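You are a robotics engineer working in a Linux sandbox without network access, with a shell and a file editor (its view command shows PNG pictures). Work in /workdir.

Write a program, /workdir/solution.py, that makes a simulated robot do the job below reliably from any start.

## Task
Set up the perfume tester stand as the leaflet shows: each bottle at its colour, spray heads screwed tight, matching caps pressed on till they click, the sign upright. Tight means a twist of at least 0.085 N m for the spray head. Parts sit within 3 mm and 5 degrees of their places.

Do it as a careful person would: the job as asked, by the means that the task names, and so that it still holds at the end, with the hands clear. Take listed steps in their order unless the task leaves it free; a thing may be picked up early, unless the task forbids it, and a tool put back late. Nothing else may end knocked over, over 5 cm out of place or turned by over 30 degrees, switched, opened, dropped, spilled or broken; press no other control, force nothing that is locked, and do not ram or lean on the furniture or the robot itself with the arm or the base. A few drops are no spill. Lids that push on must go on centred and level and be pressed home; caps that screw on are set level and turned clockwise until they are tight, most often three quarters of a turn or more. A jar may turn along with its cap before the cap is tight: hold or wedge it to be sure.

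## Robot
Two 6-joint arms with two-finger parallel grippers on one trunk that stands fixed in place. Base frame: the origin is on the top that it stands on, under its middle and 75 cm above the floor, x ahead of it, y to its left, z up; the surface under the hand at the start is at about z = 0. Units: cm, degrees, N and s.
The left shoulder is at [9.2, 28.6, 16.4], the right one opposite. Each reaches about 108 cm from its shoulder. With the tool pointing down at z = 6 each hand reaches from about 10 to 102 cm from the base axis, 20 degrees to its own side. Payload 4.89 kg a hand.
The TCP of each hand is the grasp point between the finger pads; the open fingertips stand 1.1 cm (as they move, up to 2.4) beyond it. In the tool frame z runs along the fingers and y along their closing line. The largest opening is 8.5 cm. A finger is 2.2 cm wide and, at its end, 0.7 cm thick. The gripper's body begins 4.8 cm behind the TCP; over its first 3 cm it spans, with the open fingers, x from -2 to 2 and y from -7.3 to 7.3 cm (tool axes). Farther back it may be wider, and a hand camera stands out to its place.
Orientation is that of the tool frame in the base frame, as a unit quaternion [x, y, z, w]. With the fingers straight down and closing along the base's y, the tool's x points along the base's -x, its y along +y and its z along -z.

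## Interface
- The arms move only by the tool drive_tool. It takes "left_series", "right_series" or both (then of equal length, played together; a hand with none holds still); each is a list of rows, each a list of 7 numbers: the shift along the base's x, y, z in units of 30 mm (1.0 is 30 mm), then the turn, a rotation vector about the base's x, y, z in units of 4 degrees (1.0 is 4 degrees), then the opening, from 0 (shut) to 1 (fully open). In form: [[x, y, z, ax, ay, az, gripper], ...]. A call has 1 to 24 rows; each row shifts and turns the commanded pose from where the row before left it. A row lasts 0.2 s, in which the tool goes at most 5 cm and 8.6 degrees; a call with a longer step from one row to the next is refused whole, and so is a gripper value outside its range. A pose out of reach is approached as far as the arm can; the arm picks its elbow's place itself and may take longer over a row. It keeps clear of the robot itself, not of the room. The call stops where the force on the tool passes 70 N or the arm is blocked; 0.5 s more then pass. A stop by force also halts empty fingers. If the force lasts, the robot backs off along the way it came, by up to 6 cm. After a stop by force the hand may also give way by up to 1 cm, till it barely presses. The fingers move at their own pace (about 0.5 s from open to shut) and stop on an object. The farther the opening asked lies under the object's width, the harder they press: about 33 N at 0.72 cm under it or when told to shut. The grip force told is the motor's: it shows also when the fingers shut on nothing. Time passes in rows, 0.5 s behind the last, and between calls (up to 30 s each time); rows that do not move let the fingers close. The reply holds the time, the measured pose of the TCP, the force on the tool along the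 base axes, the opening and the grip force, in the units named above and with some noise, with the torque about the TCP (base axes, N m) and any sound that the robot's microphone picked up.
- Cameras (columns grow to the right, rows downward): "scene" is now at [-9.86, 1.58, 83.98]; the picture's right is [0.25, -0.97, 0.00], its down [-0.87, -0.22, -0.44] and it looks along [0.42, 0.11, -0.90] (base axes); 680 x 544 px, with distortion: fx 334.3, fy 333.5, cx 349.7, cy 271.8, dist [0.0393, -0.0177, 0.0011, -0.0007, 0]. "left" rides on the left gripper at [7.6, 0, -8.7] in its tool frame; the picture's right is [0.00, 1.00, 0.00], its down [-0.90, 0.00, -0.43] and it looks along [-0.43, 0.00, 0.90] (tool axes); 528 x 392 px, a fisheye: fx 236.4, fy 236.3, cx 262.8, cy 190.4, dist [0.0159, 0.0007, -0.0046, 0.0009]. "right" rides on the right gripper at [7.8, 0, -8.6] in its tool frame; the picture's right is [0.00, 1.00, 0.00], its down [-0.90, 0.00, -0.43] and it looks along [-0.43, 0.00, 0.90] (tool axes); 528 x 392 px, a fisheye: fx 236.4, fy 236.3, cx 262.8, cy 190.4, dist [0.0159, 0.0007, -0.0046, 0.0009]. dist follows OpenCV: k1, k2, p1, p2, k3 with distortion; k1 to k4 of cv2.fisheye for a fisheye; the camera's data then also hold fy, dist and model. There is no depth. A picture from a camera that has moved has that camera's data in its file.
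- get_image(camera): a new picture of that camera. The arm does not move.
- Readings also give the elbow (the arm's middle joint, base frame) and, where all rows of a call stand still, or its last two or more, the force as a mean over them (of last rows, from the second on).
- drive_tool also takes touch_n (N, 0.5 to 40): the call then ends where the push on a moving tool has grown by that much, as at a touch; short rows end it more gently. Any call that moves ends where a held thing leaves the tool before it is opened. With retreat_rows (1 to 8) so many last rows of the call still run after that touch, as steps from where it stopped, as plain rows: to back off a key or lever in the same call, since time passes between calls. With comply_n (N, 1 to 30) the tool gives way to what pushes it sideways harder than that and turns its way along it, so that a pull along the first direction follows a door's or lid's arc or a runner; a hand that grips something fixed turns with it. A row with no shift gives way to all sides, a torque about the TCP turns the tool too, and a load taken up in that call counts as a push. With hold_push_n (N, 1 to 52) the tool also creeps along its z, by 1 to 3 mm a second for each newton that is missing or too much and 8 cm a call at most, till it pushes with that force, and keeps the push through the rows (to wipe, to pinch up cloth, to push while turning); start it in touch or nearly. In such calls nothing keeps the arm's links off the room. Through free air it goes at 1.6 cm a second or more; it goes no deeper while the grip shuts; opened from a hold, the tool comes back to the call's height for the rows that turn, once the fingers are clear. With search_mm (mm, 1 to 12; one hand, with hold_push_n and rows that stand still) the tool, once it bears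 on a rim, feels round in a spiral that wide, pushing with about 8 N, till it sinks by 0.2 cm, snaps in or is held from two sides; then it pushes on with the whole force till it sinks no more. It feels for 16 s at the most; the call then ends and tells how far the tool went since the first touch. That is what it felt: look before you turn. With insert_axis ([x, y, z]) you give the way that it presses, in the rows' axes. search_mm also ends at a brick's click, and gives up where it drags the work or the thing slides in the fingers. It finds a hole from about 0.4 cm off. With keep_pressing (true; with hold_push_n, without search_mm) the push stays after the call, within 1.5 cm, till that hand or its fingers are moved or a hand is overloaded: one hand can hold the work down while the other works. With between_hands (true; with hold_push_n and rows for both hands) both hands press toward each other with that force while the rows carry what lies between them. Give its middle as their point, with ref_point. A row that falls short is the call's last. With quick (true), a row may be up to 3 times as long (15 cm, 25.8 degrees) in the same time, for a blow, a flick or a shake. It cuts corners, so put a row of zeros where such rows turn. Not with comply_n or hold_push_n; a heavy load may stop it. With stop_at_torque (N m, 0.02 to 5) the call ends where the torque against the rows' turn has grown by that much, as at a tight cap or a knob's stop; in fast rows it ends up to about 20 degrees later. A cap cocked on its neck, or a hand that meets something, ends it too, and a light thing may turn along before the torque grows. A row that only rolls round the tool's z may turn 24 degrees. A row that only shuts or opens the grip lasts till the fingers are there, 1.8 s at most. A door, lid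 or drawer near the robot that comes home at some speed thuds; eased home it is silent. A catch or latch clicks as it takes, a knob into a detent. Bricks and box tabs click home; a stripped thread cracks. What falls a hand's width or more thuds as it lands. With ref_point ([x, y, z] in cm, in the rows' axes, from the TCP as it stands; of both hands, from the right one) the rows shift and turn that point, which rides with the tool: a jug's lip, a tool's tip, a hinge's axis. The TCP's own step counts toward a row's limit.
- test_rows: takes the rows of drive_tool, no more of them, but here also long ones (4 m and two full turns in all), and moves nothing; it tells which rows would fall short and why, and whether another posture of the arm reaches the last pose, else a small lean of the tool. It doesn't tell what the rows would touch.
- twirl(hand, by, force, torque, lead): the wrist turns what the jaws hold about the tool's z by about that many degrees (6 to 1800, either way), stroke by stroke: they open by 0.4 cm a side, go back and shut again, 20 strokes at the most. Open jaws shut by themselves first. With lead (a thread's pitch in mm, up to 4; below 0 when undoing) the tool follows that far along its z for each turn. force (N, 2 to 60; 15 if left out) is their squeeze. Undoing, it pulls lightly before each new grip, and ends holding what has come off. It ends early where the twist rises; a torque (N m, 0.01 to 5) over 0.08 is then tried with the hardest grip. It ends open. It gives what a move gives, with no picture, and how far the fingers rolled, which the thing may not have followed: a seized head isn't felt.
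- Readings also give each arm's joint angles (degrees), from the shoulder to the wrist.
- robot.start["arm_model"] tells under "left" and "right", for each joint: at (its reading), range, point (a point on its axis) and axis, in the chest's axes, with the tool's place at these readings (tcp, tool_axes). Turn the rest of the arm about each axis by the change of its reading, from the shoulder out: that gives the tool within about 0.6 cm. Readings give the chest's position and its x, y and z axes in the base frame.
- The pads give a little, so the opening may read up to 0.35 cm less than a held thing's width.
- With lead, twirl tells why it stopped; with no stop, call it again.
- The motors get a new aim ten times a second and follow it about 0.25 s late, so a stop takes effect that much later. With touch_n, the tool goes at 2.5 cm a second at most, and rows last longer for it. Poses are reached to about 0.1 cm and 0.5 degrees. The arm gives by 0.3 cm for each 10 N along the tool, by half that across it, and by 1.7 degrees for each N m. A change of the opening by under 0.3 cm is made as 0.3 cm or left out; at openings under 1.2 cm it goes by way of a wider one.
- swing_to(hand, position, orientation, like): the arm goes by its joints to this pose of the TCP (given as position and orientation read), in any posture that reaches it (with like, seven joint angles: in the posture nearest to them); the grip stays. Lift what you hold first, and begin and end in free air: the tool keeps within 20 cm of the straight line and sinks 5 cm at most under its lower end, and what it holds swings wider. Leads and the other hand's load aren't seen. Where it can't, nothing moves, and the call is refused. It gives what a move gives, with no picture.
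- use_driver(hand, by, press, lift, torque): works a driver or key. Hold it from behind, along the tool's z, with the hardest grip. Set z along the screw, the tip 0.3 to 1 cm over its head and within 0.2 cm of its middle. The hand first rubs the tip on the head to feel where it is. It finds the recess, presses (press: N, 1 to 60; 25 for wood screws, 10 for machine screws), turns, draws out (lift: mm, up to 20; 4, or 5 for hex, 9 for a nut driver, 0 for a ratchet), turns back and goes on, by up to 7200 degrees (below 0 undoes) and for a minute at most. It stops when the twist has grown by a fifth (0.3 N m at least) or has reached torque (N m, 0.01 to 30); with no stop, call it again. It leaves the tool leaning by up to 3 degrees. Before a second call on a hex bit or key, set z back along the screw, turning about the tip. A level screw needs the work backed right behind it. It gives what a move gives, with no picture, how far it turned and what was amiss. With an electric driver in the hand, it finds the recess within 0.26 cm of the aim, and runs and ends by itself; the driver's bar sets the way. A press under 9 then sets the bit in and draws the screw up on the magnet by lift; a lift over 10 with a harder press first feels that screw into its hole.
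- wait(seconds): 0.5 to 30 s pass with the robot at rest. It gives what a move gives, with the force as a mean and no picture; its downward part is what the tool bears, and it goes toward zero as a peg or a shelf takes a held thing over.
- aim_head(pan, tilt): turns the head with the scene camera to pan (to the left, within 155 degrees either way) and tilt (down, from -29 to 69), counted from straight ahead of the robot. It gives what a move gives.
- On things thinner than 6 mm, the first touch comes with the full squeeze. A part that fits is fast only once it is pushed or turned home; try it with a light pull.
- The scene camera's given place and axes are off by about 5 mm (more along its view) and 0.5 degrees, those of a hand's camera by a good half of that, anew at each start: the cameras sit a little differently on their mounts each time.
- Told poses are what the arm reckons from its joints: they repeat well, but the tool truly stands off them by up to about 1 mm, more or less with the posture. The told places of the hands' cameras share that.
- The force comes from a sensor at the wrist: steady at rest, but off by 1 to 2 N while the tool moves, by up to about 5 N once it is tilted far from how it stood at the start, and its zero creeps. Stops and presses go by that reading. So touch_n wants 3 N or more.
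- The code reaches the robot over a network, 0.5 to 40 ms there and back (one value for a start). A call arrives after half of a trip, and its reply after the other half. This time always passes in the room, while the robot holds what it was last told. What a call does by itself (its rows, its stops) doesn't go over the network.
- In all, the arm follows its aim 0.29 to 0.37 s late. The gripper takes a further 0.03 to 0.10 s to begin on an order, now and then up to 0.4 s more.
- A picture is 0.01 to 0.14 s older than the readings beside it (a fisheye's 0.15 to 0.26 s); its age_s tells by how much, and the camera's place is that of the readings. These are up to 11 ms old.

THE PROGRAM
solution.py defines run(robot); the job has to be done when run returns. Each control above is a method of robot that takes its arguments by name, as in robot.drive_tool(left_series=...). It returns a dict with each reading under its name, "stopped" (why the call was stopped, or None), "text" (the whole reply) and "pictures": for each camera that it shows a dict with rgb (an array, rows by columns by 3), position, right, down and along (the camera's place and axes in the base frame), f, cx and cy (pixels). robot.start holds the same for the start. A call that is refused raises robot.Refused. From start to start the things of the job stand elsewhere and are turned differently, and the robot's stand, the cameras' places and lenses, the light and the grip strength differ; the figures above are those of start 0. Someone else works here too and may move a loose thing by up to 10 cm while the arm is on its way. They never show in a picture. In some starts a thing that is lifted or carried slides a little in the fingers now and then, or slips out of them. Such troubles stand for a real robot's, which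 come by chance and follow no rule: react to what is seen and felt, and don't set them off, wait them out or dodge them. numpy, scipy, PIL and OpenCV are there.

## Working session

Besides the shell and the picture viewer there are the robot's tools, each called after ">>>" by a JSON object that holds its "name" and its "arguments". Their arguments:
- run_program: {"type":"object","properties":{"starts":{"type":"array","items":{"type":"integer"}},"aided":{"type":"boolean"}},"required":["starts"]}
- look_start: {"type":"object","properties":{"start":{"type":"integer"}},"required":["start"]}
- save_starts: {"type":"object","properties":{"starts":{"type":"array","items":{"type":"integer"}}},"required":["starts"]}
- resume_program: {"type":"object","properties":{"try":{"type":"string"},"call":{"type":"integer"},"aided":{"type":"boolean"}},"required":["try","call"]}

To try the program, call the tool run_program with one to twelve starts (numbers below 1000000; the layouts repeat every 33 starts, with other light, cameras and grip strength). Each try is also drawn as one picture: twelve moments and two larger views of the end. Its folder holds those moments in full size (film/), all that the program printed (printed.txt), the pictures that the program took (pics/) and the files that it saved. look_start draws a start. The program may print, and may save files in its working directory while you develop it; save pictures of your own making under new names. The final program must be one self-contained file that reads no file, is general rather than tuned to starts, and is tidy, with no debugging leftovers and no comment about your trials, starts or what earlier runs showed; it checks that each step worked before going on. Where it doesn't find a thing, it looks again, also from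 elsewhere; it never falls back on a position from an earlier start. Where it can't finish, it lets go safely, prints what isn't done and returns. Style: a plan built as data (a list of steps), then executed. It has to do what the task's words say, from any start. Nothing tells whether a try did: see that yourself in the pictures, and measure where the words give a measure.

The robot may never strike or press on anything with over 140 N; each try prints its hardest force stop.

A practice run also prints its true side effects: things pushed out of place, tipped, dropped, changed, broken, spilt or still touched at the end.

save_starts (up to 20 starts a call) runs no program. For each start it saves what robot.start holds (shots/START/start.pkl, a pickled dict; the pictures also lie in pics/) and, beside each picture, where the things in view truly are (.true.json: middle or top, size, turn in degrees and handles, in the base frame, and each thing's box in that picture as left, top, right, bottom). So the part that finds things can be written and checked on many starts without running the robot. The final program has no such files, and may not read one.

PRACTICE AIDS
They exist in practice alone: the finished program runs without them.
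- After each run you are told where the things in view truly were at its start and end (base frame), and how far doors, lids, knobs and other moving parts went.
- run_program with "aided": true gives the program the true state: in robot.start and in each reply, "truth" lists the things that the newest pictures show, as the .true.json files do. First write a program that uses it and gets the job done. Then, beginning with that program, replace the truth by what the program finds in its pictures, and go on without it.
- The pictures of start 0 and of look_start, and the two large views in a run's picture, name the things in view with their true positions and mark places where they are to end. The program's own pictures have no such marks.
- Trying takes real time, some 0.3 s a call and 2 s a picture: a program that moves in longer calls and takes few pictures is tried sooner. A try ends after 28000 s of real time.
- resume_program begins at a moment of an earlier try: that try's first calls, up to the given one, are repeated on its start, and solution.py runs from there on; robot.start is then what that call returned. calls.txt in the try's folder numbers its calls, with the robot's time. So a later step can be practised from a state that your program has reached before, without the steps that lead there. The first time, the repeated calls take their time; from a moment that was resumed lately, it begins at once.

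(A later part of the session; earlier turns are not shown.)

```bash
cd /workdir && cat src/p4_finding.py src/p5_arm.py src/p6_hand.py
```

```text
# ---------------------------------------------------------------------------------- finding

LANDMARKS = {  # kind: the paint, place and size of a blob that gives it away
    "stand": ("green", (pocket_x("green"), LABEL_ROW, STAND_TOP), 0.9), "board": ("wood", (0, 0, BOARD_TOP), 7.0),
    "bottle": ("own", (0, 0, 3.0), 1.2), "cap": ("own", (0, 0, 2.0), 1.1), "head": ("grey", (0, 0, 5.9), 0.7)}
FIXTURES = ("stand", "board")
GREY = PAINTS.index("grey")
ENOUGH_SUPPORT = {"stand": 0.38, "board": 0.4, "sign": 0.4, "bottle": 0.38, "cap": 0.48, "head": 0.47}


def body_points(kind):
    """The hull of a part without a spray head's tube, which may hang in a hole."""
    points = hull_points(kind)
    return points[points[:, 2] >= COLLAR_FOOT - 0.01] if kind == "head" else points


def settled(kind, poses, known):
    """The poses raised or lowered till the part rests on the table or on a fixture."""
    points, poses = to_world(poses, body_points(kind)), poses.copy()
    ground = np.zeros(points.shape[:2])
    for fixture in (thing for thing in known if thing.kind in FIXTURES):
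        local = to_local(fixture.pose, points)[..., :2]
        for _, centre, half in fixture.shape.solids:
            ground = np.maximum(ground, (np.abs(local - centre[:2]) < half[:2] - 0.1).all(-1) * (centre[2] + half[2]))
    poses[:, 2, 3] += np.maximum((ground - points[..., 2]).max(1), -poses[:, 2, 3])
    return poses


def overlaps(thing, others):
    points = to_world(thing.pose, body_points(thing.kind))
    return any(other.distance(points).min() < -0.6 for other in others if other is not thing)


class Space:
    """A grid over the table whose cells hold how well the views agree on each paint there."""

    def __init__(self, views, known, step, height):
        eyes = np.array([view.pose[:2, 3] for view in views])
        self.views, self.step, self.low = views, step, np.append(eyes.min(0) - 26, step / 2)
        axes = [np.arange(low, high, step) for low, high in zip(self.low, (*eyes.max(0) + 26, height))]
        self.cells = np.stack(np.meshgrid(*axes, indexing="ij"), axis=-1)
        points = self.cells.reshape(-1, 3)
        votes, counts = np.zeros((GREY + 1, len(points)), np.float32), np.zeros(len(points), np.float32)
        for view in views:
            shown, rows, columns = view.shows(points, known)
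            votes[:, shown] += view.paints[:len(votes), rows[shown], columns[shown]]
            counts += shown
        self.agreement = (votes / (counts + 0.7)).reshape(-1, *self.cells.shape[:3])

    def read(self, paints, points):
        indices = np.clip(((points - self.low) / self.step).round().astype(int), 0, np.array(self.cells.shape[:3]) - 1)
        return self.agreement[(paints, *np.moveaxis(indices, -1, 0))]

    def blobs(self, paint, size, level=None):
        """The middles of blobs of this paint, the clearest first; with a level, only at that height."""
        layers = slice(None) if level is None else slice(int(level / self.step), int(level / self.step) + 1)
        field, cells = self.agreement[PAINTS.index(paint)][:, :, layers], self.cells[:, :, layers]
        narrow, wide = (ndimage.gaussian_filter(field, np.multiply(sigmas, size / self.step)) for sigmas in ((0.8, 0.8, 0.8), (2, 2, 0.8)))
        contrast = narrow - wide
        peaks = (contrast == ndimage.maximum_filter(contrast, 2 * int(1.3 * size / self.step) + 1)) & (contrast > 0.07)
        return cells[peaks][np.argsort(-contrast[peaks])]

    def likeness(self, thing, poses):
        """For each pose, how much more of the thing's paint lies just inside its edges than just outside."""
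        shape = thing.shape
        samples = np.flatnonzero(thing.paint_numbers(slice(None)) <= GREY)
        samples = samples[::len(samples) // 70 + 1]
        paints, outward = thing.paint_numbers(samples), unit(shape.outward[samples])
        surface = shape.points[samples] + np.abs(shape.radii[samples, None]) * outward
        label = 0.7 * (thing.kind == "bottle")
        inside, outside = (np.minimum(self.read(paints, points) + label * self.read(GREY, points), 1)
                           for points in (to_world(poses, surface + outward * self.step * depth) for depth in (-0.6, 1.6)))
        if thing.kind in FIXTURES:
            inside += self.read(PAINTS.index("cloth"), to_world(poses, surface + outward * self.step * 1.6))
        return (inside - 0.7 * outside).mean(1)

    def guesses(self, thing, blob, known, keep=4):
        """The few likeliest and clearly different poses of the thing with its landmark near the blob."""
        random, (_, landmark, size) = np.random.default_rng(0), LANDMARKS[thing.kind]
        loose = thing.kind not in FIXTURES
        count = 3000 if loose else 15000
        angles = random.uniform(0, 360, (count, 3))
        angles[:, 1] = loose * np.choose(np.arange(count) % 6, [0, 90, 90, 90, angles[:, 1] / 2, angles[:, 1] / 12])
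        angles[angles[:, 1] == 90, 2] = 0
        spread = np.array([1, 1, 0]) * max(0.7 * size, 0.8 * self.step)

        def rated(turns, places):
            poses = np.tile(np.eye(4), (len(places), 1, 1))
            poses[:, :3, :3], poses[:, :2, 3] = turns.as_matrix(), (places - turns.apply(landmark))[:, :2]
            poses = settled(thing.kind, poses, known) if loose else poses
            return self.likeness(thing, poses), poses

        turns, places = Rotation.from_euler("ZXZ", angles, degrees=True), blob + random.normal(size=(count, 3)) * spread
        ratings, poses = rated(turns, places)
        for _ in range(keep):
            best = ratings.argmax()
            turned, place, telling = turns[best], places[best], poses[:, :3, 2 if loose else 0]
            ratings[angle_between(telling, telling[best]) < 40] = -1
            for share in (0.8, 0.4, 0.2, 0.1):
                tries = (Rotation.from_rotvec(random.normal(size=(150, 3)) * (0, 0, 10 * share), degrees=True) * turned,
                         place + random.normal(size=(150, 3)) * spread * share)
                rating, nearby = rated(*tries)
                turned, place = (choices[rating.argmax()] for choices in tries)
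            yield thing.at(nearby[rating.argmax()])


def about_centre(thing, rotation):
    return thing.at(shift(thing.centre) @ rotation @ shift(-thing.centre) @ thing.pose)


def levelled(thing, known):
    """The part as it would rest if it stood upright or lay flat, whichever is nearer."""
    sides = np.vstack([thing.pose[:3, :3].T, -thing.pose[:3, :3].T])
    if thing.kind != "bottle":
        sides = np.array([thing.axis, -thing.axis, unit(Z - thing.axis * thing.axis[2])])
    pose = about_centre(thing, turn_onto(sides[sides[:, 2].argmax()], Z)).pose
    return thing.at(settled(thing.kind, pose[None], known)[0])


def polished(views, guess, known):
    """The best of a free fit, a level one, and fits from further along the axis or turned round."""
    def rated(thing):
        fit(views, [thing], known, FREE, (3, 2, 2))
        level = levelled(thing, known)
        fit(views, [level], known, SLIDING, (3, 2, 2))
        afloat = abs(settled(thing.kind, thing.pose[None], known)[0, 2, 3] - thing.pose[2, 3]) > 0.5
        return [(support(views, level, known) - overlaps(level, known), level),
                (support(views, thing, known) - overlaps(thing, known) - 0.03 - 0.05 * afloat, thing)]

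    options = rated(guess)
    rating, thing = max(options, key=lambda option: option[0])
    if thing.kind != "cap" and tilt(thing.pose) > 45 and rating > 0.3:
        middle = to_world(thing.pose, np.array(LANDMARKS[thing.kind][1]))
        for pose in (*(thing.pose @ shift(Z * step) for step in (-1.2, -0.6, 0.6, 1.2)), turn_about(middle, Z, 180) @ thing.pose):
            options += rated(thing.at(pose))
    return max(options, key=lambda option: option[0])


def mouth_contrast(views, cap, known, end):
    """How uneven the cap's end face looks: the closed end is plain, the open one shaded within."""
    angles = np.arange(16) * np.pi / 8
    face = np.array([(radius * np.cos(a), radius * np.sin(a), end * CAP_HEIGHT) for radius in (0.4, 0.8, 1.35) for a in angles])
    points, total, weights = to_world(cap.pose, face), 0.0, 0.0
    for view in views:
        sight = view.pose[:3, 3] - points.mean(0)
        facing = (2 * end - 1) * cap.axis @ unit(sight)
        if facing > 0.25 and view.shows(points, [other for other in known if other is not cap])[0].all():
            brightness, weight = sample(view.rgb, view.project(points)[None])[0].sum(1), (facing * 30 / np.linalg.norm(sight)) ** 2
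            total, weights = total + weight * brightness.std() / brightness.mean(), weights + weight
    return total / weights if weights else np.nan


def right_way_round(views, cap, known):
    """The cap with its frame at its open end; an end that no view shows counts as halfway plain."""
    foot, top = (np.nan_to_num(mouth_contrast(views, cap, known, end), nan=0.13) for end in (0, 1))
    return cap if foot >= top else cap.at(cap.pose @ turn_about(cap.shape.centre, X, 180))


def find(space, kind, colour, known, count=1):
    """Up to so many things of this kind that aren't known yet, the best borne out first."""
    views, (paint, landmark, size) = space.views, LANDMARKS[kind]
    blobs = space.blobs(colour if paint == "own" else paint, size, landmark[2] if kind in FIXTURES else None)
    blobs = [blob for blob in blobs[:60] if all(thing.distance(blob) > 0.2 for thing in known)][:2 + 3 * count]
    guesses = [guess for blob in blobs for guess in space.guesses(Thing(kind, None, colour), blob, known)]
    rated, found = [], []
    for guess in (guess for guess in guesses if not overlaps(guess, known)):
        fit(views, [guess], known, SLIDING, (8, 5, 4) if kind in FIXTURES else (4, 2))
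        rated.append((support(views, guess, known), guess))
    rated.sort(key=lambda option: -option[0])
    if kind not in FIXTURES:
        rated = sorted((polished(views, guess, known) for _, guess in rated[:2 + 2 * count]), key=lambda option: -option[0])
    for rating, thing in rated:
        taken = any(np.linalg.norm(thing.centre - other.centre) < 1 or overlaps(thing, [other]) for other in found)
        if rating > ENOUGH_SUPPORT[kind] and len(found) < count and not taken:
            found.append(right_way_round(views, thing, known) if kind == "cap" else thing)
    return found


def holder_place(board, along=0.0, lean=0.0):
    """The pose of the sign in the board's holder."""
    return board.pose @ shift(HOLDER_ROW, HOLDER_MIDDLE + along, BOARD_TOP) @ turn(Y, lean) @ turn(Z, -90)


def find_sign(views, board, known):
    """The sign, if it stands in the holder."""
    signs = [Thing("sign", holder_place(board, along, lean)) for along, lean in product((0, -1.5, 1.5), (-4, 0, 4))]
    for sign in signs:
        fit(views, [sign], known, (0.3, 1, 0.1, 1, 4, 2), (6, 4, 3, 2), axes=board.pose)
    sign = max(signs, key=lambda sign: support(views, sign, known))
    return [sign] if support(views, sign, known) > ENOUGH_SUPPORT["sign"] else []


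# ---------------------------------------------------------------------------------- arm model

FULL_OPENING = 8.5
SELF_GAP = 3.0
ROW_SHIFT, ROW_TURN = 4.0, 7.5


def fingertip(width):
    """How far beyond the TCP the fingertips stand at this opening; they travel on an arc."""
    return np.sqrt(5.75 ** 2 - (width / 2 - 0.57) ** 2) - 3.3


def between(a, b, count):
    return [np.add(a, np.subtract(b, a) * step) for step in np.linspace(0, 1, count)]


@lru_cache
def gripper_balls(width):
    """Rows of (x, y, z, radius) in the tool frame that cover the gripper and its camera."""
    half, tip = width / 2, fingertip(width)
    swing = np.arctan2(tip + 3.3, half - 0.57) - np.radians(49.9)
    crank = (3.06 + 3.15 * np.cos(swing) + 0.4 * np.sin(swing), -8.35 + 3.15 * np.sin(swing) - 0.4 * np.cos(swing))
    finger = [(x, half + y, tip - z, 0) for x, y, z in product((-1.1, -0.37, 0.37, 1.1), (0, 0.75), (0, 0.7, 1.6, 2.6, 3.7))]
    finger += [(x, half + 1.0, tip - z, 0.36) for x, z in product((-0.4, 0.4), (0.9, 1.8, 2.7, 3.6))]
    for x in (-0.8, 0.8):
        finger += between((x, half + 0.75, tip - 4.35, 0.6), (x, half + 1.7, tip - 4.5, 0.6), 2)
        finger += between((x, half + 2.5, tip - 4.8, 0.7), (x, *crank, 0.8), 5)
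        finger += between((1.85 * x, 1.32, -7.6, 0.55), (1.85 * x, 0.75 * half + 0.9, tip - 5.9, 0.55), 4)
    finger += [(0, 2.7, -8.2, 1.6), (0, 1.0, -6.3, 1.6), (-4.8, 1.0, -9.0, 1.1), (-4.8, 1.0, -11.0, 1.1),
               (7.3, 0.7, -9.7, 1.3), (8.4, 0.7, -9.0, 1.2), (8.8, 0.7, -10.2, 1.3), (5.2, 0.4, -11.4, 0.8)]
    body = [(2.9 * np.cos(a), 2.9 * np.sin(a), -11.0, 1.0) for a in np.arange(12) * np.pi / 6]
    body += [(0, 0, -z, 3.95) for z in (13.5, 16, 18.5, 21)]
    return np.vstack([finger, np.multiply(finger, (1, -1, 1, 1)), body])


def balls_along(a, b, radius, count):
    """Balls along the line from a to b, for many such lines at once."""
    centres = a[:, None] + (b - a)[:, None] * np.linspace(0, 1, count)[:, None]
    return np.concatenate([centres, np.full((len(a), count, 1), radius)], axis=2)


def gap_to_rod(balls, a, b, radius):
    """The smallest gap between each set of balls and its rod from a to b."""
    offsets, rod = balls[..., :3] - a[:, None], (b - a)[:, None]
    along = np.clip((offsets * rod).sum(-1) / (rod ** 2).sum(-1), 0, 1)
    return (np.linalg.norm(offsets - along[..., None] * rod, axis=-1) - balls[..., 3]).min(1) - radius


class Arm:
    """Closed-form kinematics of one arm, elbow up, for many tool poses at once."""

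    def __init__(self, name, start):
        model = start["arm_model"][name]
        base, shoulder, _, elbow, wrist, fork, flange = np.array(model["point"])
        across, roll = np.array(model["axis"])[[1, 5]]
        self.side = 1 if name == "left" else -1
        self.base = base + start["chest position"]
        self.limits = np.delete(np.array(model["range"]), 2, axis=0)
        self.upper, self.fore = (np.linalg.norm(np.cross(link, across)) for link in (elbow - shoulder, wrist - elbow))
        self.offset, self.link = abs((fork - base) @ across), abs((flange - fork) @ roll)
        self.tool = np.linalg.norm(np.cross(model["tcp"] - fork, roll))

    def solve(self, poses):
        """Joint angles (NaN out of reach), and the directions and points that lay the arm out."""
        tool_x, tool_z = poses[:, :3, 0], poses[:, :3, 2]
        wrist = poses[:, :3, 3] - self.tool * tool_z - self.base
        with np.errstate(invalid="ignore"):
            bearing = np.arctan2(wrist[:, 1], wrist[:, 0]) + self.side * np.arcsin(self.offset / np.hypot(*wrist[:, :2].T))
            ahead = np.outer(np.cos(bearing), X) + np.outer(np.sin(bearing), Y)
            across = np.cross(Z, ahead)
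            link = unit(np.cross(tool_z, across))
            fork = wrist - self.link * link
            out, up = (fork * ahead).sum(1), fork[:, 2]
            bend = np.arccos((out ** 2 + up ** 2 - self.upper ** 2 - self.fore ** 2) / (2 * self.upper * self.fore))
        lean = np.arctan2(out, up) - np.arctan2(self.fore * np.sin(bend), self.upper + self.fore * np.cos(bend))
        joints = np.degrees(np.stack([
            -self.side * bearing, lean, bend, lean + bend + np.arctan2(link[:, 2], (link * ahead).sum(1)),
            np.pi / 2 + self.side * np.arcsin(np.clip((tool_z * across).sum(1), -1, 1)),
            self.side * np.arctan2((np.cross(link, tool_x) * tool_z).sum(1), -(link * tool_x).sum(1))], axis=1))
        elbow = self.upper * (ahead * np.sin(lean)[:, None] + np.outer(np.cos(lean), Z))
        return joints, -self.side * across, self.base + elbow, self.base + fork, self.base + wrist

    def joints(self, poses):
        return self.solve(poses)[0]

    def body(self, poses, width):
        """For each pose: balls that cover gripper and wrist, balls that cover the rest, and whether it can be taken."""
        joints, inward, elbow, fork, wrist = self.solve(poses)
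        base, local = np.broadcast_to(self.base, elbow.shape), gripper_balls(round(width, 1))
        gripper = np.concatenate([to_world(poses, local[:, :3]), np.broadcast_to(local[:, 3:], (len(poses), len(local), 1))], axis=2)
        knuckle, shoulder = fork - self.offset * inward, base + 13.8 * inward
        wrists = np.concatenate([balls_along(knuckle - inward, fork, 4.5, 5), balls_along(fork, wrist, 4.5, 4),
                                 balls_along(wrist, wrist - 2 * poses[:, :3, 2], 4.5, 2)], axis=1)
        rods = [(base - 14 * Z, base + 2 * Z, 6.5, 4), (base + 4 * inward, base + 15.8 * inward, 6.2, 4),
                (shoulder, elbow + 13.8 * inward, 5.2, 10), (elbow + 2 * inward, elbow + 14 * inward, 6.0, 4),
                (elbow, knuckle, 4.3, 10)]
        bulk = gripper[:, local[:, 3] > 0.65]
        gaps = [gap_to_rod(np.concatenate([bulk, wrists], axis=1), *rod[:3]) for rod in rods[:3]]
        gaps.append(gap_to_rod(bulk, *rods[4][:3]) + 1.0)
        usable = ((joints > self.limits[:, 0] + 4) & (joints < self.limits[:, 1] - 3)).all(1)
        usable &= (joints[:, 2] > 12) & (np.abs(joints[:, 4] - 90) < 68) & (np.min(gaps, axis=0) > SELF_GAP)
        return np.concatenate([gripper, wrists], axis=1), np.concatenate([balls_along(*rod) for rod in rods], axis=1), usable

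    def glide(self, start, goal, curved):
        """Poses, a row apart, along which the wrist joints turn evenly: straight, or on an arc about the base."""
        ends = []
        for pose in (start, goal):
            offset, bearing = pose[:3, 3] - self.base, -self.side * self.joints(pose[None])[0, 0]
            wrist = Rotation.from_matrix((turn(Z, -bearing) @ pose @ turn(Y, 180))[:3, :3]).as_euler("YXZ", degrees=True)
            ends.append([*offset, heading(offset), np.hypot(*offset[:2]), bearing - heading(offset), *wrist])

        def poses_along(count):
            x, y, z, angle, radius, lead, *wrist = np.linspace(*ends, count + 1).T
            if curved:
                x, y = radius * np.cos(np.radians(angle)), radius * np.sin(np.radians(angle))
            poses = np.tile(np.eye(4), (count + 1, 1, 1))
            poses[:, :3, :3] = (Rotation.from_euler("Z", heading((x, y)) + lead, degrees=True)
                                * Rotation.from_euler("YXZ", np.column_stack(wrist), degrees=True)).as_matrix()
            poses[:, :3, 3] = self.base + np.column_stack([x, y, z])
            return poses @ turn(Y, 180)

        probe = poses_along(24)
        return poses_along(int(np.ceil(24 * row_lengths(probe[:-1], probe[1:]).max() + 1e-6)))[1:]


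def row_lengths(a, b, step=ROW_SHIFT):
    """How many rows it takes from pose a to pose b."""
    return np.maximum(np.linalg.norm(b[..., :3, 3] - a[..., :3, 3], axis=-1) / step,
                      np.linalg.norm(turn_between(a, b), axis=-1) / ROW_TURN)


def straight(start, goal, step=ROW_SHIFT):
    """Poses, a row apart, on the straight way from start to goal."""
    count = int(np.ceil(row_lengths(start, goal, step) + 1e-6))
    shares = np.arange(1, count + 1)[:, None] / count
    poses = np.tile(start, (count, 1, 1))
    poses[:, :3, :3] = Rotation.from_rotvec(shares * turn_between(start, goal), degrees=True).as_matrix() @ start[:3, :3]
    poses[:, :3, 3] += shares * (goal[:3, 3] - start[:3, 3])
    return poses


# ---------------------------------------------------------------------------------- hands

ROWS_PER_CALL = 22


def raised(pose, by):
    return shift(Z * by) @ pose


class Hand:
    """One arm with its gripper and camera: its last readings, and what it holds.

    The grip is the tool's pose in the frame of the load.
    """

    def __init__(self, robot, name):
        self.robot, self.name, self.arm = robot, name, Arm(name, robot.start)
        self.mount, self.calibrated = np.zeros(6), False
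        self.opening, self.load, self.grip, self.held_width = FULL_OPENING, None, None, 0.0
        self.read(robot.start)
        self.eye = to_local(self.pose, np.array(robot.start["pictures"][name]["position"]))

    def read(self, reply):
        self.reply, self.width = reply, reply[f"{self.name}_width"]
        self.pose = shift(reply[f"{self.name}_position"])
        self.pose[:3, :3] = Rotation.from_quat(reply[f"{self.name}_orientation"]).as_matrix()
        if self.load is None:
            return
        load, load.pose = self.load, self.pose @ inverse(self.grip)
        if self.width < 0.2:
            self.load = None
            raise Setback(f"the {load} slipped out of the fingers")
        if abs(self.width - self.held_width) > 0.3:
            self.held_width = self.width
            raise Setback(f"the {load} shifted in the fingers")

    def call(self, control, **arguments):
        """Runs one of the robot's controls; gives the reason why it stopped early, if it did."""
        try:
            self.read(getattr(self.robot, control)(**arguments))
        except self.robot.Refused as refusal:
            raise Setback(f"the robot refused a move: {refusal}") from refusal
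        return self.reply["stopped"]

    def send(self, poses, **options):
        """Drives through the poses, a row each, from where the tool is."""
        before = np.concatenate([self.pose[None], poses[:-1]])
        rows = np.column_stack([(poses - before)[:, :3, 3] / 3, turn_between(before, poses) / 4,
                                np.full(len(poses), self.opening / FULL_OPENING)])
        return self.call("drive_tool", **{f"{self.name}_series": rows.tolist()}, **options)

    def stay(self, rows=2, **options):
        return self.send(np.repeat(self.pose[None], rows, axis=0), **options)

    def follow(self, poses, **options):
        """Drives along the poses and comes to rest; gives the reason why it stopped early, if it did."""
        for first in range(0, len(poses), ROWS_PER_CALL):
            part = poses[first:first + ROWS_PER_CALL]
            stopped = self.send(np.concatenate([straight(self.pose, part[0]), part[1:], part[-1:]]), **options)
            if stopped:
                return stopped
            if row_lengths(self.pose, part[-1]) > 0.5:
                return "it fell short"
        return None

    def move(self, poses, **options):
        """Like follow, where any stop is a setback."""
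        stopped = self.follow(poses, **options)
        if stopped:
            raise Setback(f"the {self.name} hand was stopped: {stopped}")

    def move_to(self, pose, step=ROW_SHIFT, **options):
        self.move(straight(self.pose, pose, step), **options)

    def feel_to(self, pose, force=4, step=0.3):
        """Goes slowly to the pose or till it touches something; gives how far short it ended."""
        self.follow(straight(self.pose, pose, step), touch_n=force)
        return np.linalg.norm(pose[:3, 3] - self.pose[:3, 3])

    def set_fingers(self, opening):
        self.opening = min(opening, FULL_OPENING)
        self.stay(1)

    def take(self, thing, grip, width):
        """Shuts the fingers on the thing and checks that they stop at its width."""
        self.set_fingers(0)
        if abs(self.width - width) > 0.3:
            self.stay(3)
        if abs(self.width - width) > 0.3:
            found = self.width
            self.set_fingers(width + 1.2)
            raise Setback(f"the fingers shut to {found:.1f} cm on the {thing}")
        self.load, self.grip, self.held_width = thing, grip, self.width
        thing.pose = self.pose @ inverse(grip)

    def let_go(self):
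        self.load = None
        self.set_fingers(self.held_width + 1.2)

    def look(self):
        return View(self.robot.get_image(camera=self.name)["pictures"][self.name], self)

    def check_grip(self, view, others):
        """Measures how the load really sits in the fingers."""
        load, pivot = self.load, self.pose[:3, 3] + self.pose[:3, 2] * 1.5
        options = []
        for sag, swing in ((0, 0), *product((0, 0.5, 1.0), (-12, 0, 12))):
            guess = load.at(raised(turn_about(pivot, self.pose[:3, 1], swing) @ load.pose, -sag))
            fit([view], [guess], others, IN_GRIP, (8, 5, 3, 2), axes=self.pose)
            options.append((support([view], guess, others), guess.pose))
            if options[0][0] > 0.55:
                break
        rating, pose = max(options, key=lambda option: option[0])
        if rating < 0.25:
            raise Setback(f"the {load} doesn't sit in the fingers as it should")
        load.pose, self.grip = pose, inverse(pose) @ self.pose
```

```bash
cd /workdir && cat src/p7_scene.py src/p8_planner.py
```

```text
# ---------------------------------------------------------------------------------- the scene

TRANSIT_GAP, LEAST_GAP, CLUTTER_HEIGHT = 2.0, 0.1, 27.0
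PARKING = {"left": pointing_down((57, 33, 46)), "right": pointing_down((6, -82, 46), -110)}
SWEEPS = (  # x, y, z and backward lean of the tool for the pictures of a survey; the later ones look from elsewhere
    ((40, 40, 30.5, 22), (40, 24, 30.5, 22), (40, 8, 30.5, 22), (40, -12, 30.5, 22), (30, -12, 30.5, 0), (30, 12, 30.5, 0),
     (32, 36, 30.5, 0)),
    ((34, 46, 24, 22), (36, 32, 24, 10), (38, 17, 24, 22), (38, 1, 24, 10), (36, -20, 28, 10), (24, -16, 28, 22),
     (22, 2, 26, 22), (24, 18, 24, 22), (27, 30, 24, 12)))
WANTED = [("bottle", colour, 1) for colour in COLOURS] + [("cap", colour, 1) for colour in COLOURS] + [("head", None, 4)]


class TableMap:
    """Where the cloth was seen.  All else is clutter, taken as a steep hill of unknown height."""

    def __init__(self):
        self.low = np.array([-6, -60, 0])
        self.cells = self.low + np.stack(np.meshgrid(np.arange(90), np.arange(140), [0], indexing="ij"), axis=-1)[:, :, 0]
        self.bare = np.zeros(self.cells.shape[:2], bool)
        self.room = np.full(self.bare.shape, -CLUTTER_HEIGHT)

    def covered_by(self, things, height, margin):
        return np.any([thing.distance(self.cells + Z * height) < margin for thing in things], axis=0)

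    def add(self, views, things):
        points = self.cells.reshape(-1, 3)
        cloth, counts = np.zeros((2, len(points)))
        for view in views:
            shown, rows, columns = view.shows(points, things)
            cloth += shown * view.paints[PAINTS.index("cloth"), rows, columns]
            counts += shown
        bare = (cloth > 0.5 * counts).reshape(self.bare.shape) | self.covered_by(things, 0.4, 1.5)
        self.bare |= ndimage.binary_opening(ndimage.binary_closing(bare, iterations=2), iterations=2)
        edge = np.flatnonzero(self.bare.sum(0) > 10).max()
        free = self.bare.copy()
        free[:, edge - 2:edge + 12] = True  # the air beside the table's edge
        self.room = ndimage.distance_transform_edt(free) - ndimage.distance_transform_edt(~free)

    def distance(self, points):
        room = ndimage.map_coordinates(self.room, np.moveaxis((points - self.low)[..., :2], -1, 0), order=1, mode="nearest")
        height = points[..., 2]
        return np.minimum(height, np.maximum(0.95 * (room + height / 3), height - CLUTTER_HEIGHT))

    def free_spots(self, things, count):
        """Level places with the most room around them, apart from each other."""
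        board = self.covered_by([thing for thing in things if thing.kind == "board"], 0.4, 0)
        step = ndimage.binary_dilation(board) & ~ndimage.binary_erosion(board)
        room = ndimage.distance_transform_edt(self.bare & ~step & ~self.covered_by(things, 2.0, 0.8))
        room[(self.cells[..., 0] < 14) | (self.cells[..., 0] > 46)] = 0
        for _ in range(count):
            best = np.unravel_index(room.argmax(), room.shape)
            if room[best] < 3.5:
                return
            yield self.cells[best]
            room[np.linalg.norm(self.cells - self.cells[best], axis=2) < 8] = 0


class Scene:
    """All that is known of the room, and the moves through it that touch nothing."""

    def __init__(self, robot):
        self.hands = {name: Hand(robot, name) for name in PARKING}
        self.things, self.table, self.mast = [], TableMap(), Thing("mast", np.eye(4))
        self.seated = {}  # (kind, colour of the place): the thing and its pose in the stand's frame
        self.freshly_surveyed = False

    def other(self, hand):
        return next(other for other in self.hands.values() if other is not hand)

    def all_of(self, kind, colour=None):
        return [thing for thing in self.things if thing.kind == kind and colour in (None, thing.colour)]

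    def the(self, kind, colour=None):
        if not self.all_of(kind, colour):
            raise Setback(f"the {Thing(kind, None, colour)} is nowhere to be seen")
        return self.all_of(kind, colour)[0]

    def besides(self, *things):
        return [thing for thing in self.things if thing not in things]

    def loose(self, thing):
        fixed = [seated for seated, _ in self.seated.values()] + [hand.load for hand in self.hands.values()]
        return thing.kind not in FIXTURES and thing not in fixed

    def follow_stand(self):
        for thing, local in self.seated.values():
            thing.pose = self.the("stand").pose @ local

    # ------------------------------------------------------------------------------ keeping clear

    def gaps(self, hand, poses, width, ignore=None, load=None):
        """For each tool pose, the least room around the arm; minus infinity where it can't go.

        The load is given as points in the tool's frame.
        """
        near, links, usable = hand.arm.body(poses, width)
        gaps, poses, near, links = np.full(len(poses), -np.inf), poses[usable], near[usable], links[usable]
        near[..., 3] += 0.03 * np.maximum(np.linalg.norm(near[..., :3] - poses[:, None, :3, 3], axis=2) - 3, 0)
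        bulk = np.concatenate([near[:, (near[:1, :, 3] > 1.5).any(0)], links], axis=1)
        if load is not None:
            near = np.concatenate([near, np.pad(to_world(poses, load), ((0, 0), (0, 0), (0, 1)))], axis=1)
        centres = near[..., :3]
        room = np.minimum(self.table.distance(centres), self.mast.distance(centres))
        for thing in self.besides(ignore, hand.load):
            close = ((centres - thing.centre) ** 2).sum(2) < (thing.shape.reach + near[..., 3] + 2 * TRANSIT_GAP) ** 2
            room[close] = np.minimum(room[close], thing.distance(centres[close]))
        other = self.other(hand)
        theirs = np.concatenate(other.arm.body(other.pose[None], other.width)[:2], axis=1)[0]
        theirs = np.vstack([theirs[theirs[:, 3] > 1.5], [*to_world(other.pose, -4 * Z), 8]])
        apart = np.linalg.norm(bulk[:, :, None, :3] - theirs[:, :3], axis=3) - bulk[..., 3:] - theirs[:, 3]
        gaps[usable] = np.min([(room - near[..., 3]).min(1), apart.min((1, 2)) - 1,
                               (self.mast.distance(links[..., :3]) - links[..., 3]).min(1) + TRANSIT_GAP], axis=0)
        return gaps

    def headroom(self, thing, place):
        """How high over the place the thing is well clear of all around it."""
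        points = to_world(place, hull_points(thing.kind))
        clear = (height for height in np.arange(2, 9, 0.25)
                 if all(other.distance(points + Z * height).min() > 1.5 for other in self.besides(thing)))
        return next(clear, 9)

    def route(self, hand, goal, width):
        """The lowest clear way to the goal, as poses that rise, and poses that cross and come down."""
        start, load = hand.pose, None if hand.load is None else to_local(hand.grip, hull_points(hand.load.kind))
        for height, curved in product(np.arange(min(start[2, 3], goal[2, 3]), 54, 3), (False, True)):
            first, last = (raised(pose, max(height - pose[2, 3], 0)) for pose in (start, goal))
            wide = max(width, hand.width)
            if self.gaps(hand, np.array([first, last]), wide, load=load).min() < TRANSIT_GAP:
                continue
            across = hand.arm.glide(first, last, curved)
            if (self.gaps(hand, across, wide, load=load).min() >= TRANSIT_GAP
                    and self.gaps(hand, straight(last, goal, 1.5), width, load=load).min() >= LEAST_GAP):
                return straight(start, first), np.concatenate([across, across[-1:], straight(last, goal)])
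        return None

    def go(self, hand, goals, opening=None):
        """Goes to the first of the goals that has a clear way; gives its number."""
        for number, goal in enumerate(goals):
            route = self.route(hand, goal, hand.width if opening is None else opening)
            if route is not None:
                if row_lengths(hand.pose, route[0][-1]) > 0.05:
                    hand.move(route[0])
                hand.opening = hand.opening if opening is None else opening
                hand.move(route[1])
                return number
        raise Setback(f"the {hand.name} hand has no clear way")

    def park(self, hand):
        if hand.load is None and row_lengths(hand.pose, PARKING[hand.name]) > 1:
            self.go(hand, [PARKING[hand.name]], FULL_OPENING)

    def bring_in(self, hand):
        """Gets the other hand out of the way and this one's camera ready."""
        self.park(self.other(hand))
        if not hand.calibrated:
            self.calibrate(hand, [])

    # ------------------------------------------------------------------------------ looking

    def look_from(self, hand, poses):
        """Pictures from those of the poses, or from a little higher, that the hand can get to."""
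        views = []
        for pose in poses:
            goals = [raised(pose, by) for by in (0, 4, 8, 14)]
            opening = FULL_OPENING if hand.load is None else None
            if any(self.route(hand, goal, opening or hand.width) for goal in goals):
                self.go(hand, goals, opening)
                views.append(hand.look())
                if hand.load is not None:
                    views[-1].cover(hand.load)
        if len(views) < 2:
            raise Setback(f"the {hand.name} hand has no clear way to look around")
        return views

    def look_at(self, hand, thing, then):
        """A close picture of the thing from where it shows best and the next pose is near."""
        poses = np.array([pointing_down(to_world(then, Z * 2), yaw) @ turn(Y, lean) @ shift(-Z * distance)
                          for yaw, lean, distance in product(range(0, 360, 30), (-15, 0, 20), (7, 10, 14, 19))])
        poses = poses[self.gaps(hand, poses, FULL_OPENING) > TRANSIT_GAP]
        points, costs = to_world(thing.pose, hull_points(thing.kind)), []
        for pose in poses:
            eye = to_world(pose, hand.eye)
            hidden = np.any([other.depth(eye, unit(points - eye), 0.1) < np.linalg.norm(points - eye, axis=1) - 0.5
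                             for other in self.besides(thing)], axis=0)
            roll = np.ptp(np.nan_to_num(hand.arm.joints(np.array([pose, then]))[:, 5]))
            costs.append(hidden.mean() + 0.02 * np.linalg.norm(eye - thing.centre) + 0.0006 * roll)
        self.go(hand, poses[np.argsort(costs)[:12]], FULL_OPENING)
        return hand.look()

    def confirm(self, view, thing, spread, least=0.35, reaches=(8, 5, 3, 2)):
        """Brings the thing's pose up to date from a close picture that must bear it out."""
        trial, others = thing.at(thing.pose), self.besides(thing)
        fit([view], [trial], others, spread, reaches)
        if support([view], trial, others) < least:
            raise Setback(f"the {thing} isn't where it was")
        thing.pose = trial.pose

    def check_neighbours(self, view, thing):
        """Makes sure that no loose part has been moved since the survey, and may be in the fingers' way."""
        for other in filter(self.loose, self.besides(thing)):
            if np.linalg.norm(other.centre - thing.centre) < 16 and not self.freshly_surveyed:
                trial, rest = other.at(other.pose), self.besides(other)
                fit([view], [trial], rest, RESTING, (4, 2))
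                shares = view.support(trial, rest)
                if len(shares) > 30 and shares.mean() < 0.25:
                    raise Setback(f"the {other} isn't where it was")

    def calibrate(self, hand, views):
        """Finds how the camera sits on its mount, from pictures of the stand with the wrist turned three ways."""
        stand = self.the("stand")
        middle = stand.pose[:3, 3]
        bearing = heading(middle - hand.arm.base) + 14 * hand.arm.side
        views = views + self.look_from(hand, [pointing_down(middle + Z * height, bearing + yaw) @ shift(-4 * X)
                                              for yaw, height in ((-90, 17), (0, 26), (90, 17))])
        others = self.besides(self.other(hand).load)
        if self.other(hand).calibrated:
            fit(views, [stand], others, (0.01, 0.01, 0, 0, 0, 0.02), (10, 8, 6, 4, 3, 2, 1.5), with_mount=True)
        else:
            fit(views, [stand, self.the("board")], others, SLIDING, (8, 6, 4, 3, 2, 1.5), with_mount=True)
        if support(views[-3:], stand, others) < 0.5:
            hand.mount = np.zeros(6)
            raise Setback("the stand isn't where it was")
        hand.calibrated = True

    def missing(self):
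        return [(kind, colour, count - len(self.all_of(kind, colour))) for kind, colour, count in WANTED
                if len(self.all_of(kind, colour)) < count]

    def survey(self, hand):
        """Checks all that is known and looks for all that isn't, from further places while something is missing."""
        self.park(self.other(hand))
        for sweep in SWEEPS:
            views = self.look_from(hand, [pointing_down(place) @ turn(Y, lean) for *place, lean in sweep])
            if self.update_fixtures(views):
                self.table.add(views, self.besides(hand.load))
                if not hand.calibrated:
                    self.calibrate(hand, views)
                self.update_parts(views)
                self.table.add(views, self.besides(hand.load))
                if not self.missing() and self.all_of("sign"):
                    break
        self.freshly_surveyed = True

    def update_fixtures(self, views):
        others = self.besides(*(hand.load for hand in self.hands.values()))
        for kind in FIXTURES:
            for fixture in self.all_of(kind):
                fit(views, [fixture], others, SLIDING, (6, 4, 3, 2))
                if support(views, fixture, others) < 0.5:
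                    self.things.remove(fixture)
            if not self.all_of(kind):
                found = find(Space(views, [], 0.8, 4), kind, None, [thing for thing in self.things if thing.kind in FIXTURES])
                if not found:
                    return False
                fit(views, found, [], SLIDING, (3, 2))
                self.things += found
        self.follow_stand()
        return True

    def update_parts(self, views):
        held = [hand.load for hand in self.hands.values()]
        for (kind, colour), (thing, _) in list(self.seated.items()):
            covered = kind == "head" and ("cap", colour) in self.seated
            if not covered and support(views, thing, self.besides(*held)) < 0.22:
                del self.seated[kind, colour]
        for thing in filter(self.loose, list(self.things)):
            trial = thing.at(thing.pose)
            fit(views, [trial], self.besides(thing, *held), RESTING, (3, 2))
            if support(views, trial, self.besides(thing, *held)) > ENOUGH_SUPPORT[thing.kind] + 0.07:
                thing.pose = trial.pose
            else:
                self.things.remove(thing)
        if not self.all_of("sign"):
            self.things += find_sign(views, self.the("board"), self.besides(*held))
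        if self.missing():
            space = Space(views, self.besides(*held), 0.4, 11)
            for kind, colour, count in self.missing():
                self.things += find(space, kind, colour, self.besides(*held), count)


# ---------------------------------------------------------------------------------- grasps

FINGER_ROOM, HOVER = 0.6, 5.0
GRIP_PLACES = {  # kind: width, height of the grip point, and how far the fingertips go past it from above
    "bottle": (BOTTLE_WIDTH, 4.9, 0.8), "cap": (CAP_WIDTH, 2.5, 0.45), "head": (COLLAR_WIDTH, 5.3, 0.4)}
SEATING_LEAN = {"bottle": 15, "cap": 15, "head": 75, "sign": 0}
MOVE_COST, RIGHT_HAND_COST = 1.0, 1.5


@dataclass(eq=False)
class Grasp:
    """A tool pose in a part's frame.  The lean is that of the fingers from the part's axis."""
    pose: np.ndarray
    width: float
    lean: float
    cost: float = 0.0

    @property
    def opening(self):
        return self.width + 2 * FINGER_ROOM


@lru_cache
def grasps(kind):
    if kind == "sign":
        return [Grasp(pointing_down((x, 0, SIGN_HEIGHT - 0.6), yaw), SIGN_THICKNESS, 0, abs(x) / 4)
                for x, yaw in product((0, -2, 2), (0, 180))]
    (width, height, depth), found = GRIP_PLACES[kind], []
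    for lean in range(-165, 181, 15):
        sine, cosine = np.abs([np.sin(np.radians(lean)), np.cos(np.radians(lean))])
        above_table = (width / 2 - 0.28 - 1.1 * cosine) / max(sine, 1e-6)
        past = depth + 0.5 * sine if above_table < -0.15 else min(depth + 0.5 * sine, above_table)
        pose = shift(Z * height) @ turn(Y, 180 + lean) @ shift(Z * (past - fingertip(width)))
        found.append(Grasp(pose, width, abs(lean), 0.002 * abs(lean) + max(0.3 - past, 0)))
    if kind == "head":  # pinched end to end, where there is no room for a finger beside the collar
        length = HEAD_HEIGHT - COLLAR_FOOT
        for side, yaw, aside in product((0, 180), (0, -15, 15), (0, -0.4, 0.4)):
            pose = shift(Z * (COLLAR_FOOT + length / 2)) @ turn(X, 90) @ turn(Z, side + yaw) @ shift(aside, 0, -0.3 - fingertip(length))
            found.append(Grasp(pose, length, 90, 0.6 + abs(yaw) / 20 + abs(aside)))
    return found


@lru_cache
def spins(kind):
    """The turns about its axis that leave a part as it was."""
    return np.array([turn(Z, angle) for angle in np.arange(0, 360, {"bottle": 90, "cap": 15, "head": 7.5, "sign": 360}[kind])])


def way_out(pose):
    """The direction in which the fingers come to a part and leave with it."""
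    return pose[:3, 2] if tilt(pose) < 30 else Z


def squared_up(thing):
    """The pose of a round part with its x level, so that one of its spins has level fingers."""
    level = np.cross(Z, thing.axis)
    if thing.kind in ("bottle", "sign") or np.linalg.norm(level) < 0.02:
        return thing.pose
    return thing.pose @ turn(Z, heading(level @ thing.pose[:3, :3]))


def grasp_costs(scene, hand, thing, pose, choices):
    """For each grasp and spin, the tool pose that holds the thing at this pose, and how awkward that is."""
    tools = pose @ spins(thing.kind) @ np.array([grasp.pose for grasp in choices])[:, None]
    widths = np.array([[grasp.width] for grasp in choices])
    leans, closing = 180 - tilt(tools), np.abs(tools[..., 2, 1])
    costs = np.where((leans < 72) & (closing < 0.45), 0.008 * leans + closing, np.inf)
    roomiest = np.ones(costs.shape)
    checks = [(0, 0)] + [(height, 2 * FINGER_ROOM) for height in (0, 0.7, 2, 4, 7, 11, 15)]
    for width, (height, spare) in product(np.unique(widths), checks):
        left = (costs < np.inf) & (widths == width)
        if left.any():
            offset = way_out(pose) * min(height, HOVER) + Z * max(height - HOVER, 0)
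            gaps = scene.gaps(hand, shift(offset) @ tools[left], width + spare, thing)
            costs[left] += np.where(gaps < LEAST_GAP, np.inf, 0)
            roomiest[left] = np.minimum(roomiest[left], np.maximum(gaps, 0) + (height == 0))
    return tools, costs + 2 * (1 - roomiest) ** 2


def place_costs(scene, hand, thing, pose):
    """For each grasp, how awkward it is at best with the thing at this pose."""
    return grasp_costs(scene, hand, thing, pose, grasps(thing.kind))[1].min(1)


# ---------------------------------------------------------------------------------- planning

@dataclass
class Move:
    """The next move of a part: the cost of all its moves, and of each grasp from the destination on."""
    cost: float
    hand: Hand
    destination: np.ndarray
    onward: np.ndarray
    last: bool


def resting_places(scene, thing, count=5):
    """Poses in which the part could be put down on the way."""
    turns = [turn(Z, yaw) @ turn(X, 90) for yaw in range(0, 360, 45)]
    if thing.kind != "head":
        turns = [np.eye(4), turn(Z, 45)][:1 + (thing.kind == "bottle")] + turns[::2]
    spots = scene.table.free_spots(scene.besides(thing), count)
    poses = np.array([shift(spot) @ turned @ shift(-thing.shape.centre) for spot in spots for turned in turns]).reshape(-1, 4, 4)
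    places = list(settled(thing.kind, poses, scene.things))
    if thing.kind == "head":
        holes = [scene.the("board").pose @ shift(RACK_ROW, (k - 1.5) * RACK_PITCH, RACK_TOP - COLLAR_FOOT) for k in range(4)]
        places += [hole for hole in holes if all(other.distance(to_world(hole, Z * 7.6)) > 1.5 for other in scene.besides(thing))]
    return places


def plan_moves(scene, thing, seat, hands, most=3):
    """The first of the cheapest moves, so many at most, that bring the thing to its seat."""
    own = np.array([grasp.cost for grasp in grasps(thing.kind)])
    unfit = np.where([grasp.lean > SEATING_LEAN[thing.kind] for grasp in grasps(thing.kind)], np.inf, 0)

    def costs_at(pose):
        return np.array([place_costs(scene, hand, thing, pose) for hand in hands])

    moving = MOVE_COST + own + np.array([[RIGHT_HAND_COST * (hand.name == "right")] for hand in hands])
    start, places, onward = costs_at(squared_up(thing)), [seat], [moving + costs_at(seat) + unfit]
    if (start + onward[0]).min() > 2.2 * MOVE_COST and most > 1 and start.min() < np.inf:
        places += resting_places(scene, thing)
        resting = [costs_at(place) for place in places[1:]]
        for _ in range(most - 1):
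            best = np.min(onward, axis=0)
            onward = onward[:1] + [moving + costs + (costs + best).min() for costs in resting]
    totals = start + np.array(onward)
    place, number, _ = np.unravel_index(totals.argmin(), totals.shape)
    return Move(totals.min(), hands[number], places[place], onward[place][number], place == 0)


def plan_move_aside(scene, thing, hand):
    """The cheapest move of the thing to any resting place."""
    places, own = resting_places(scene, thing), np.array([grasp.cost for grasp in grasps(thing.kind)])
    onward = own + np.array([place_costs(scene, hand, thing, place) for place in places]).reshape(-1, len(own))
    totals = (place_costs(scene, hand, thing, squared_up(thing)) + onward).min(1)
    return Move(totals.min(), hand, places[totals.argmin()], onward[totals.argmin()], False)
```

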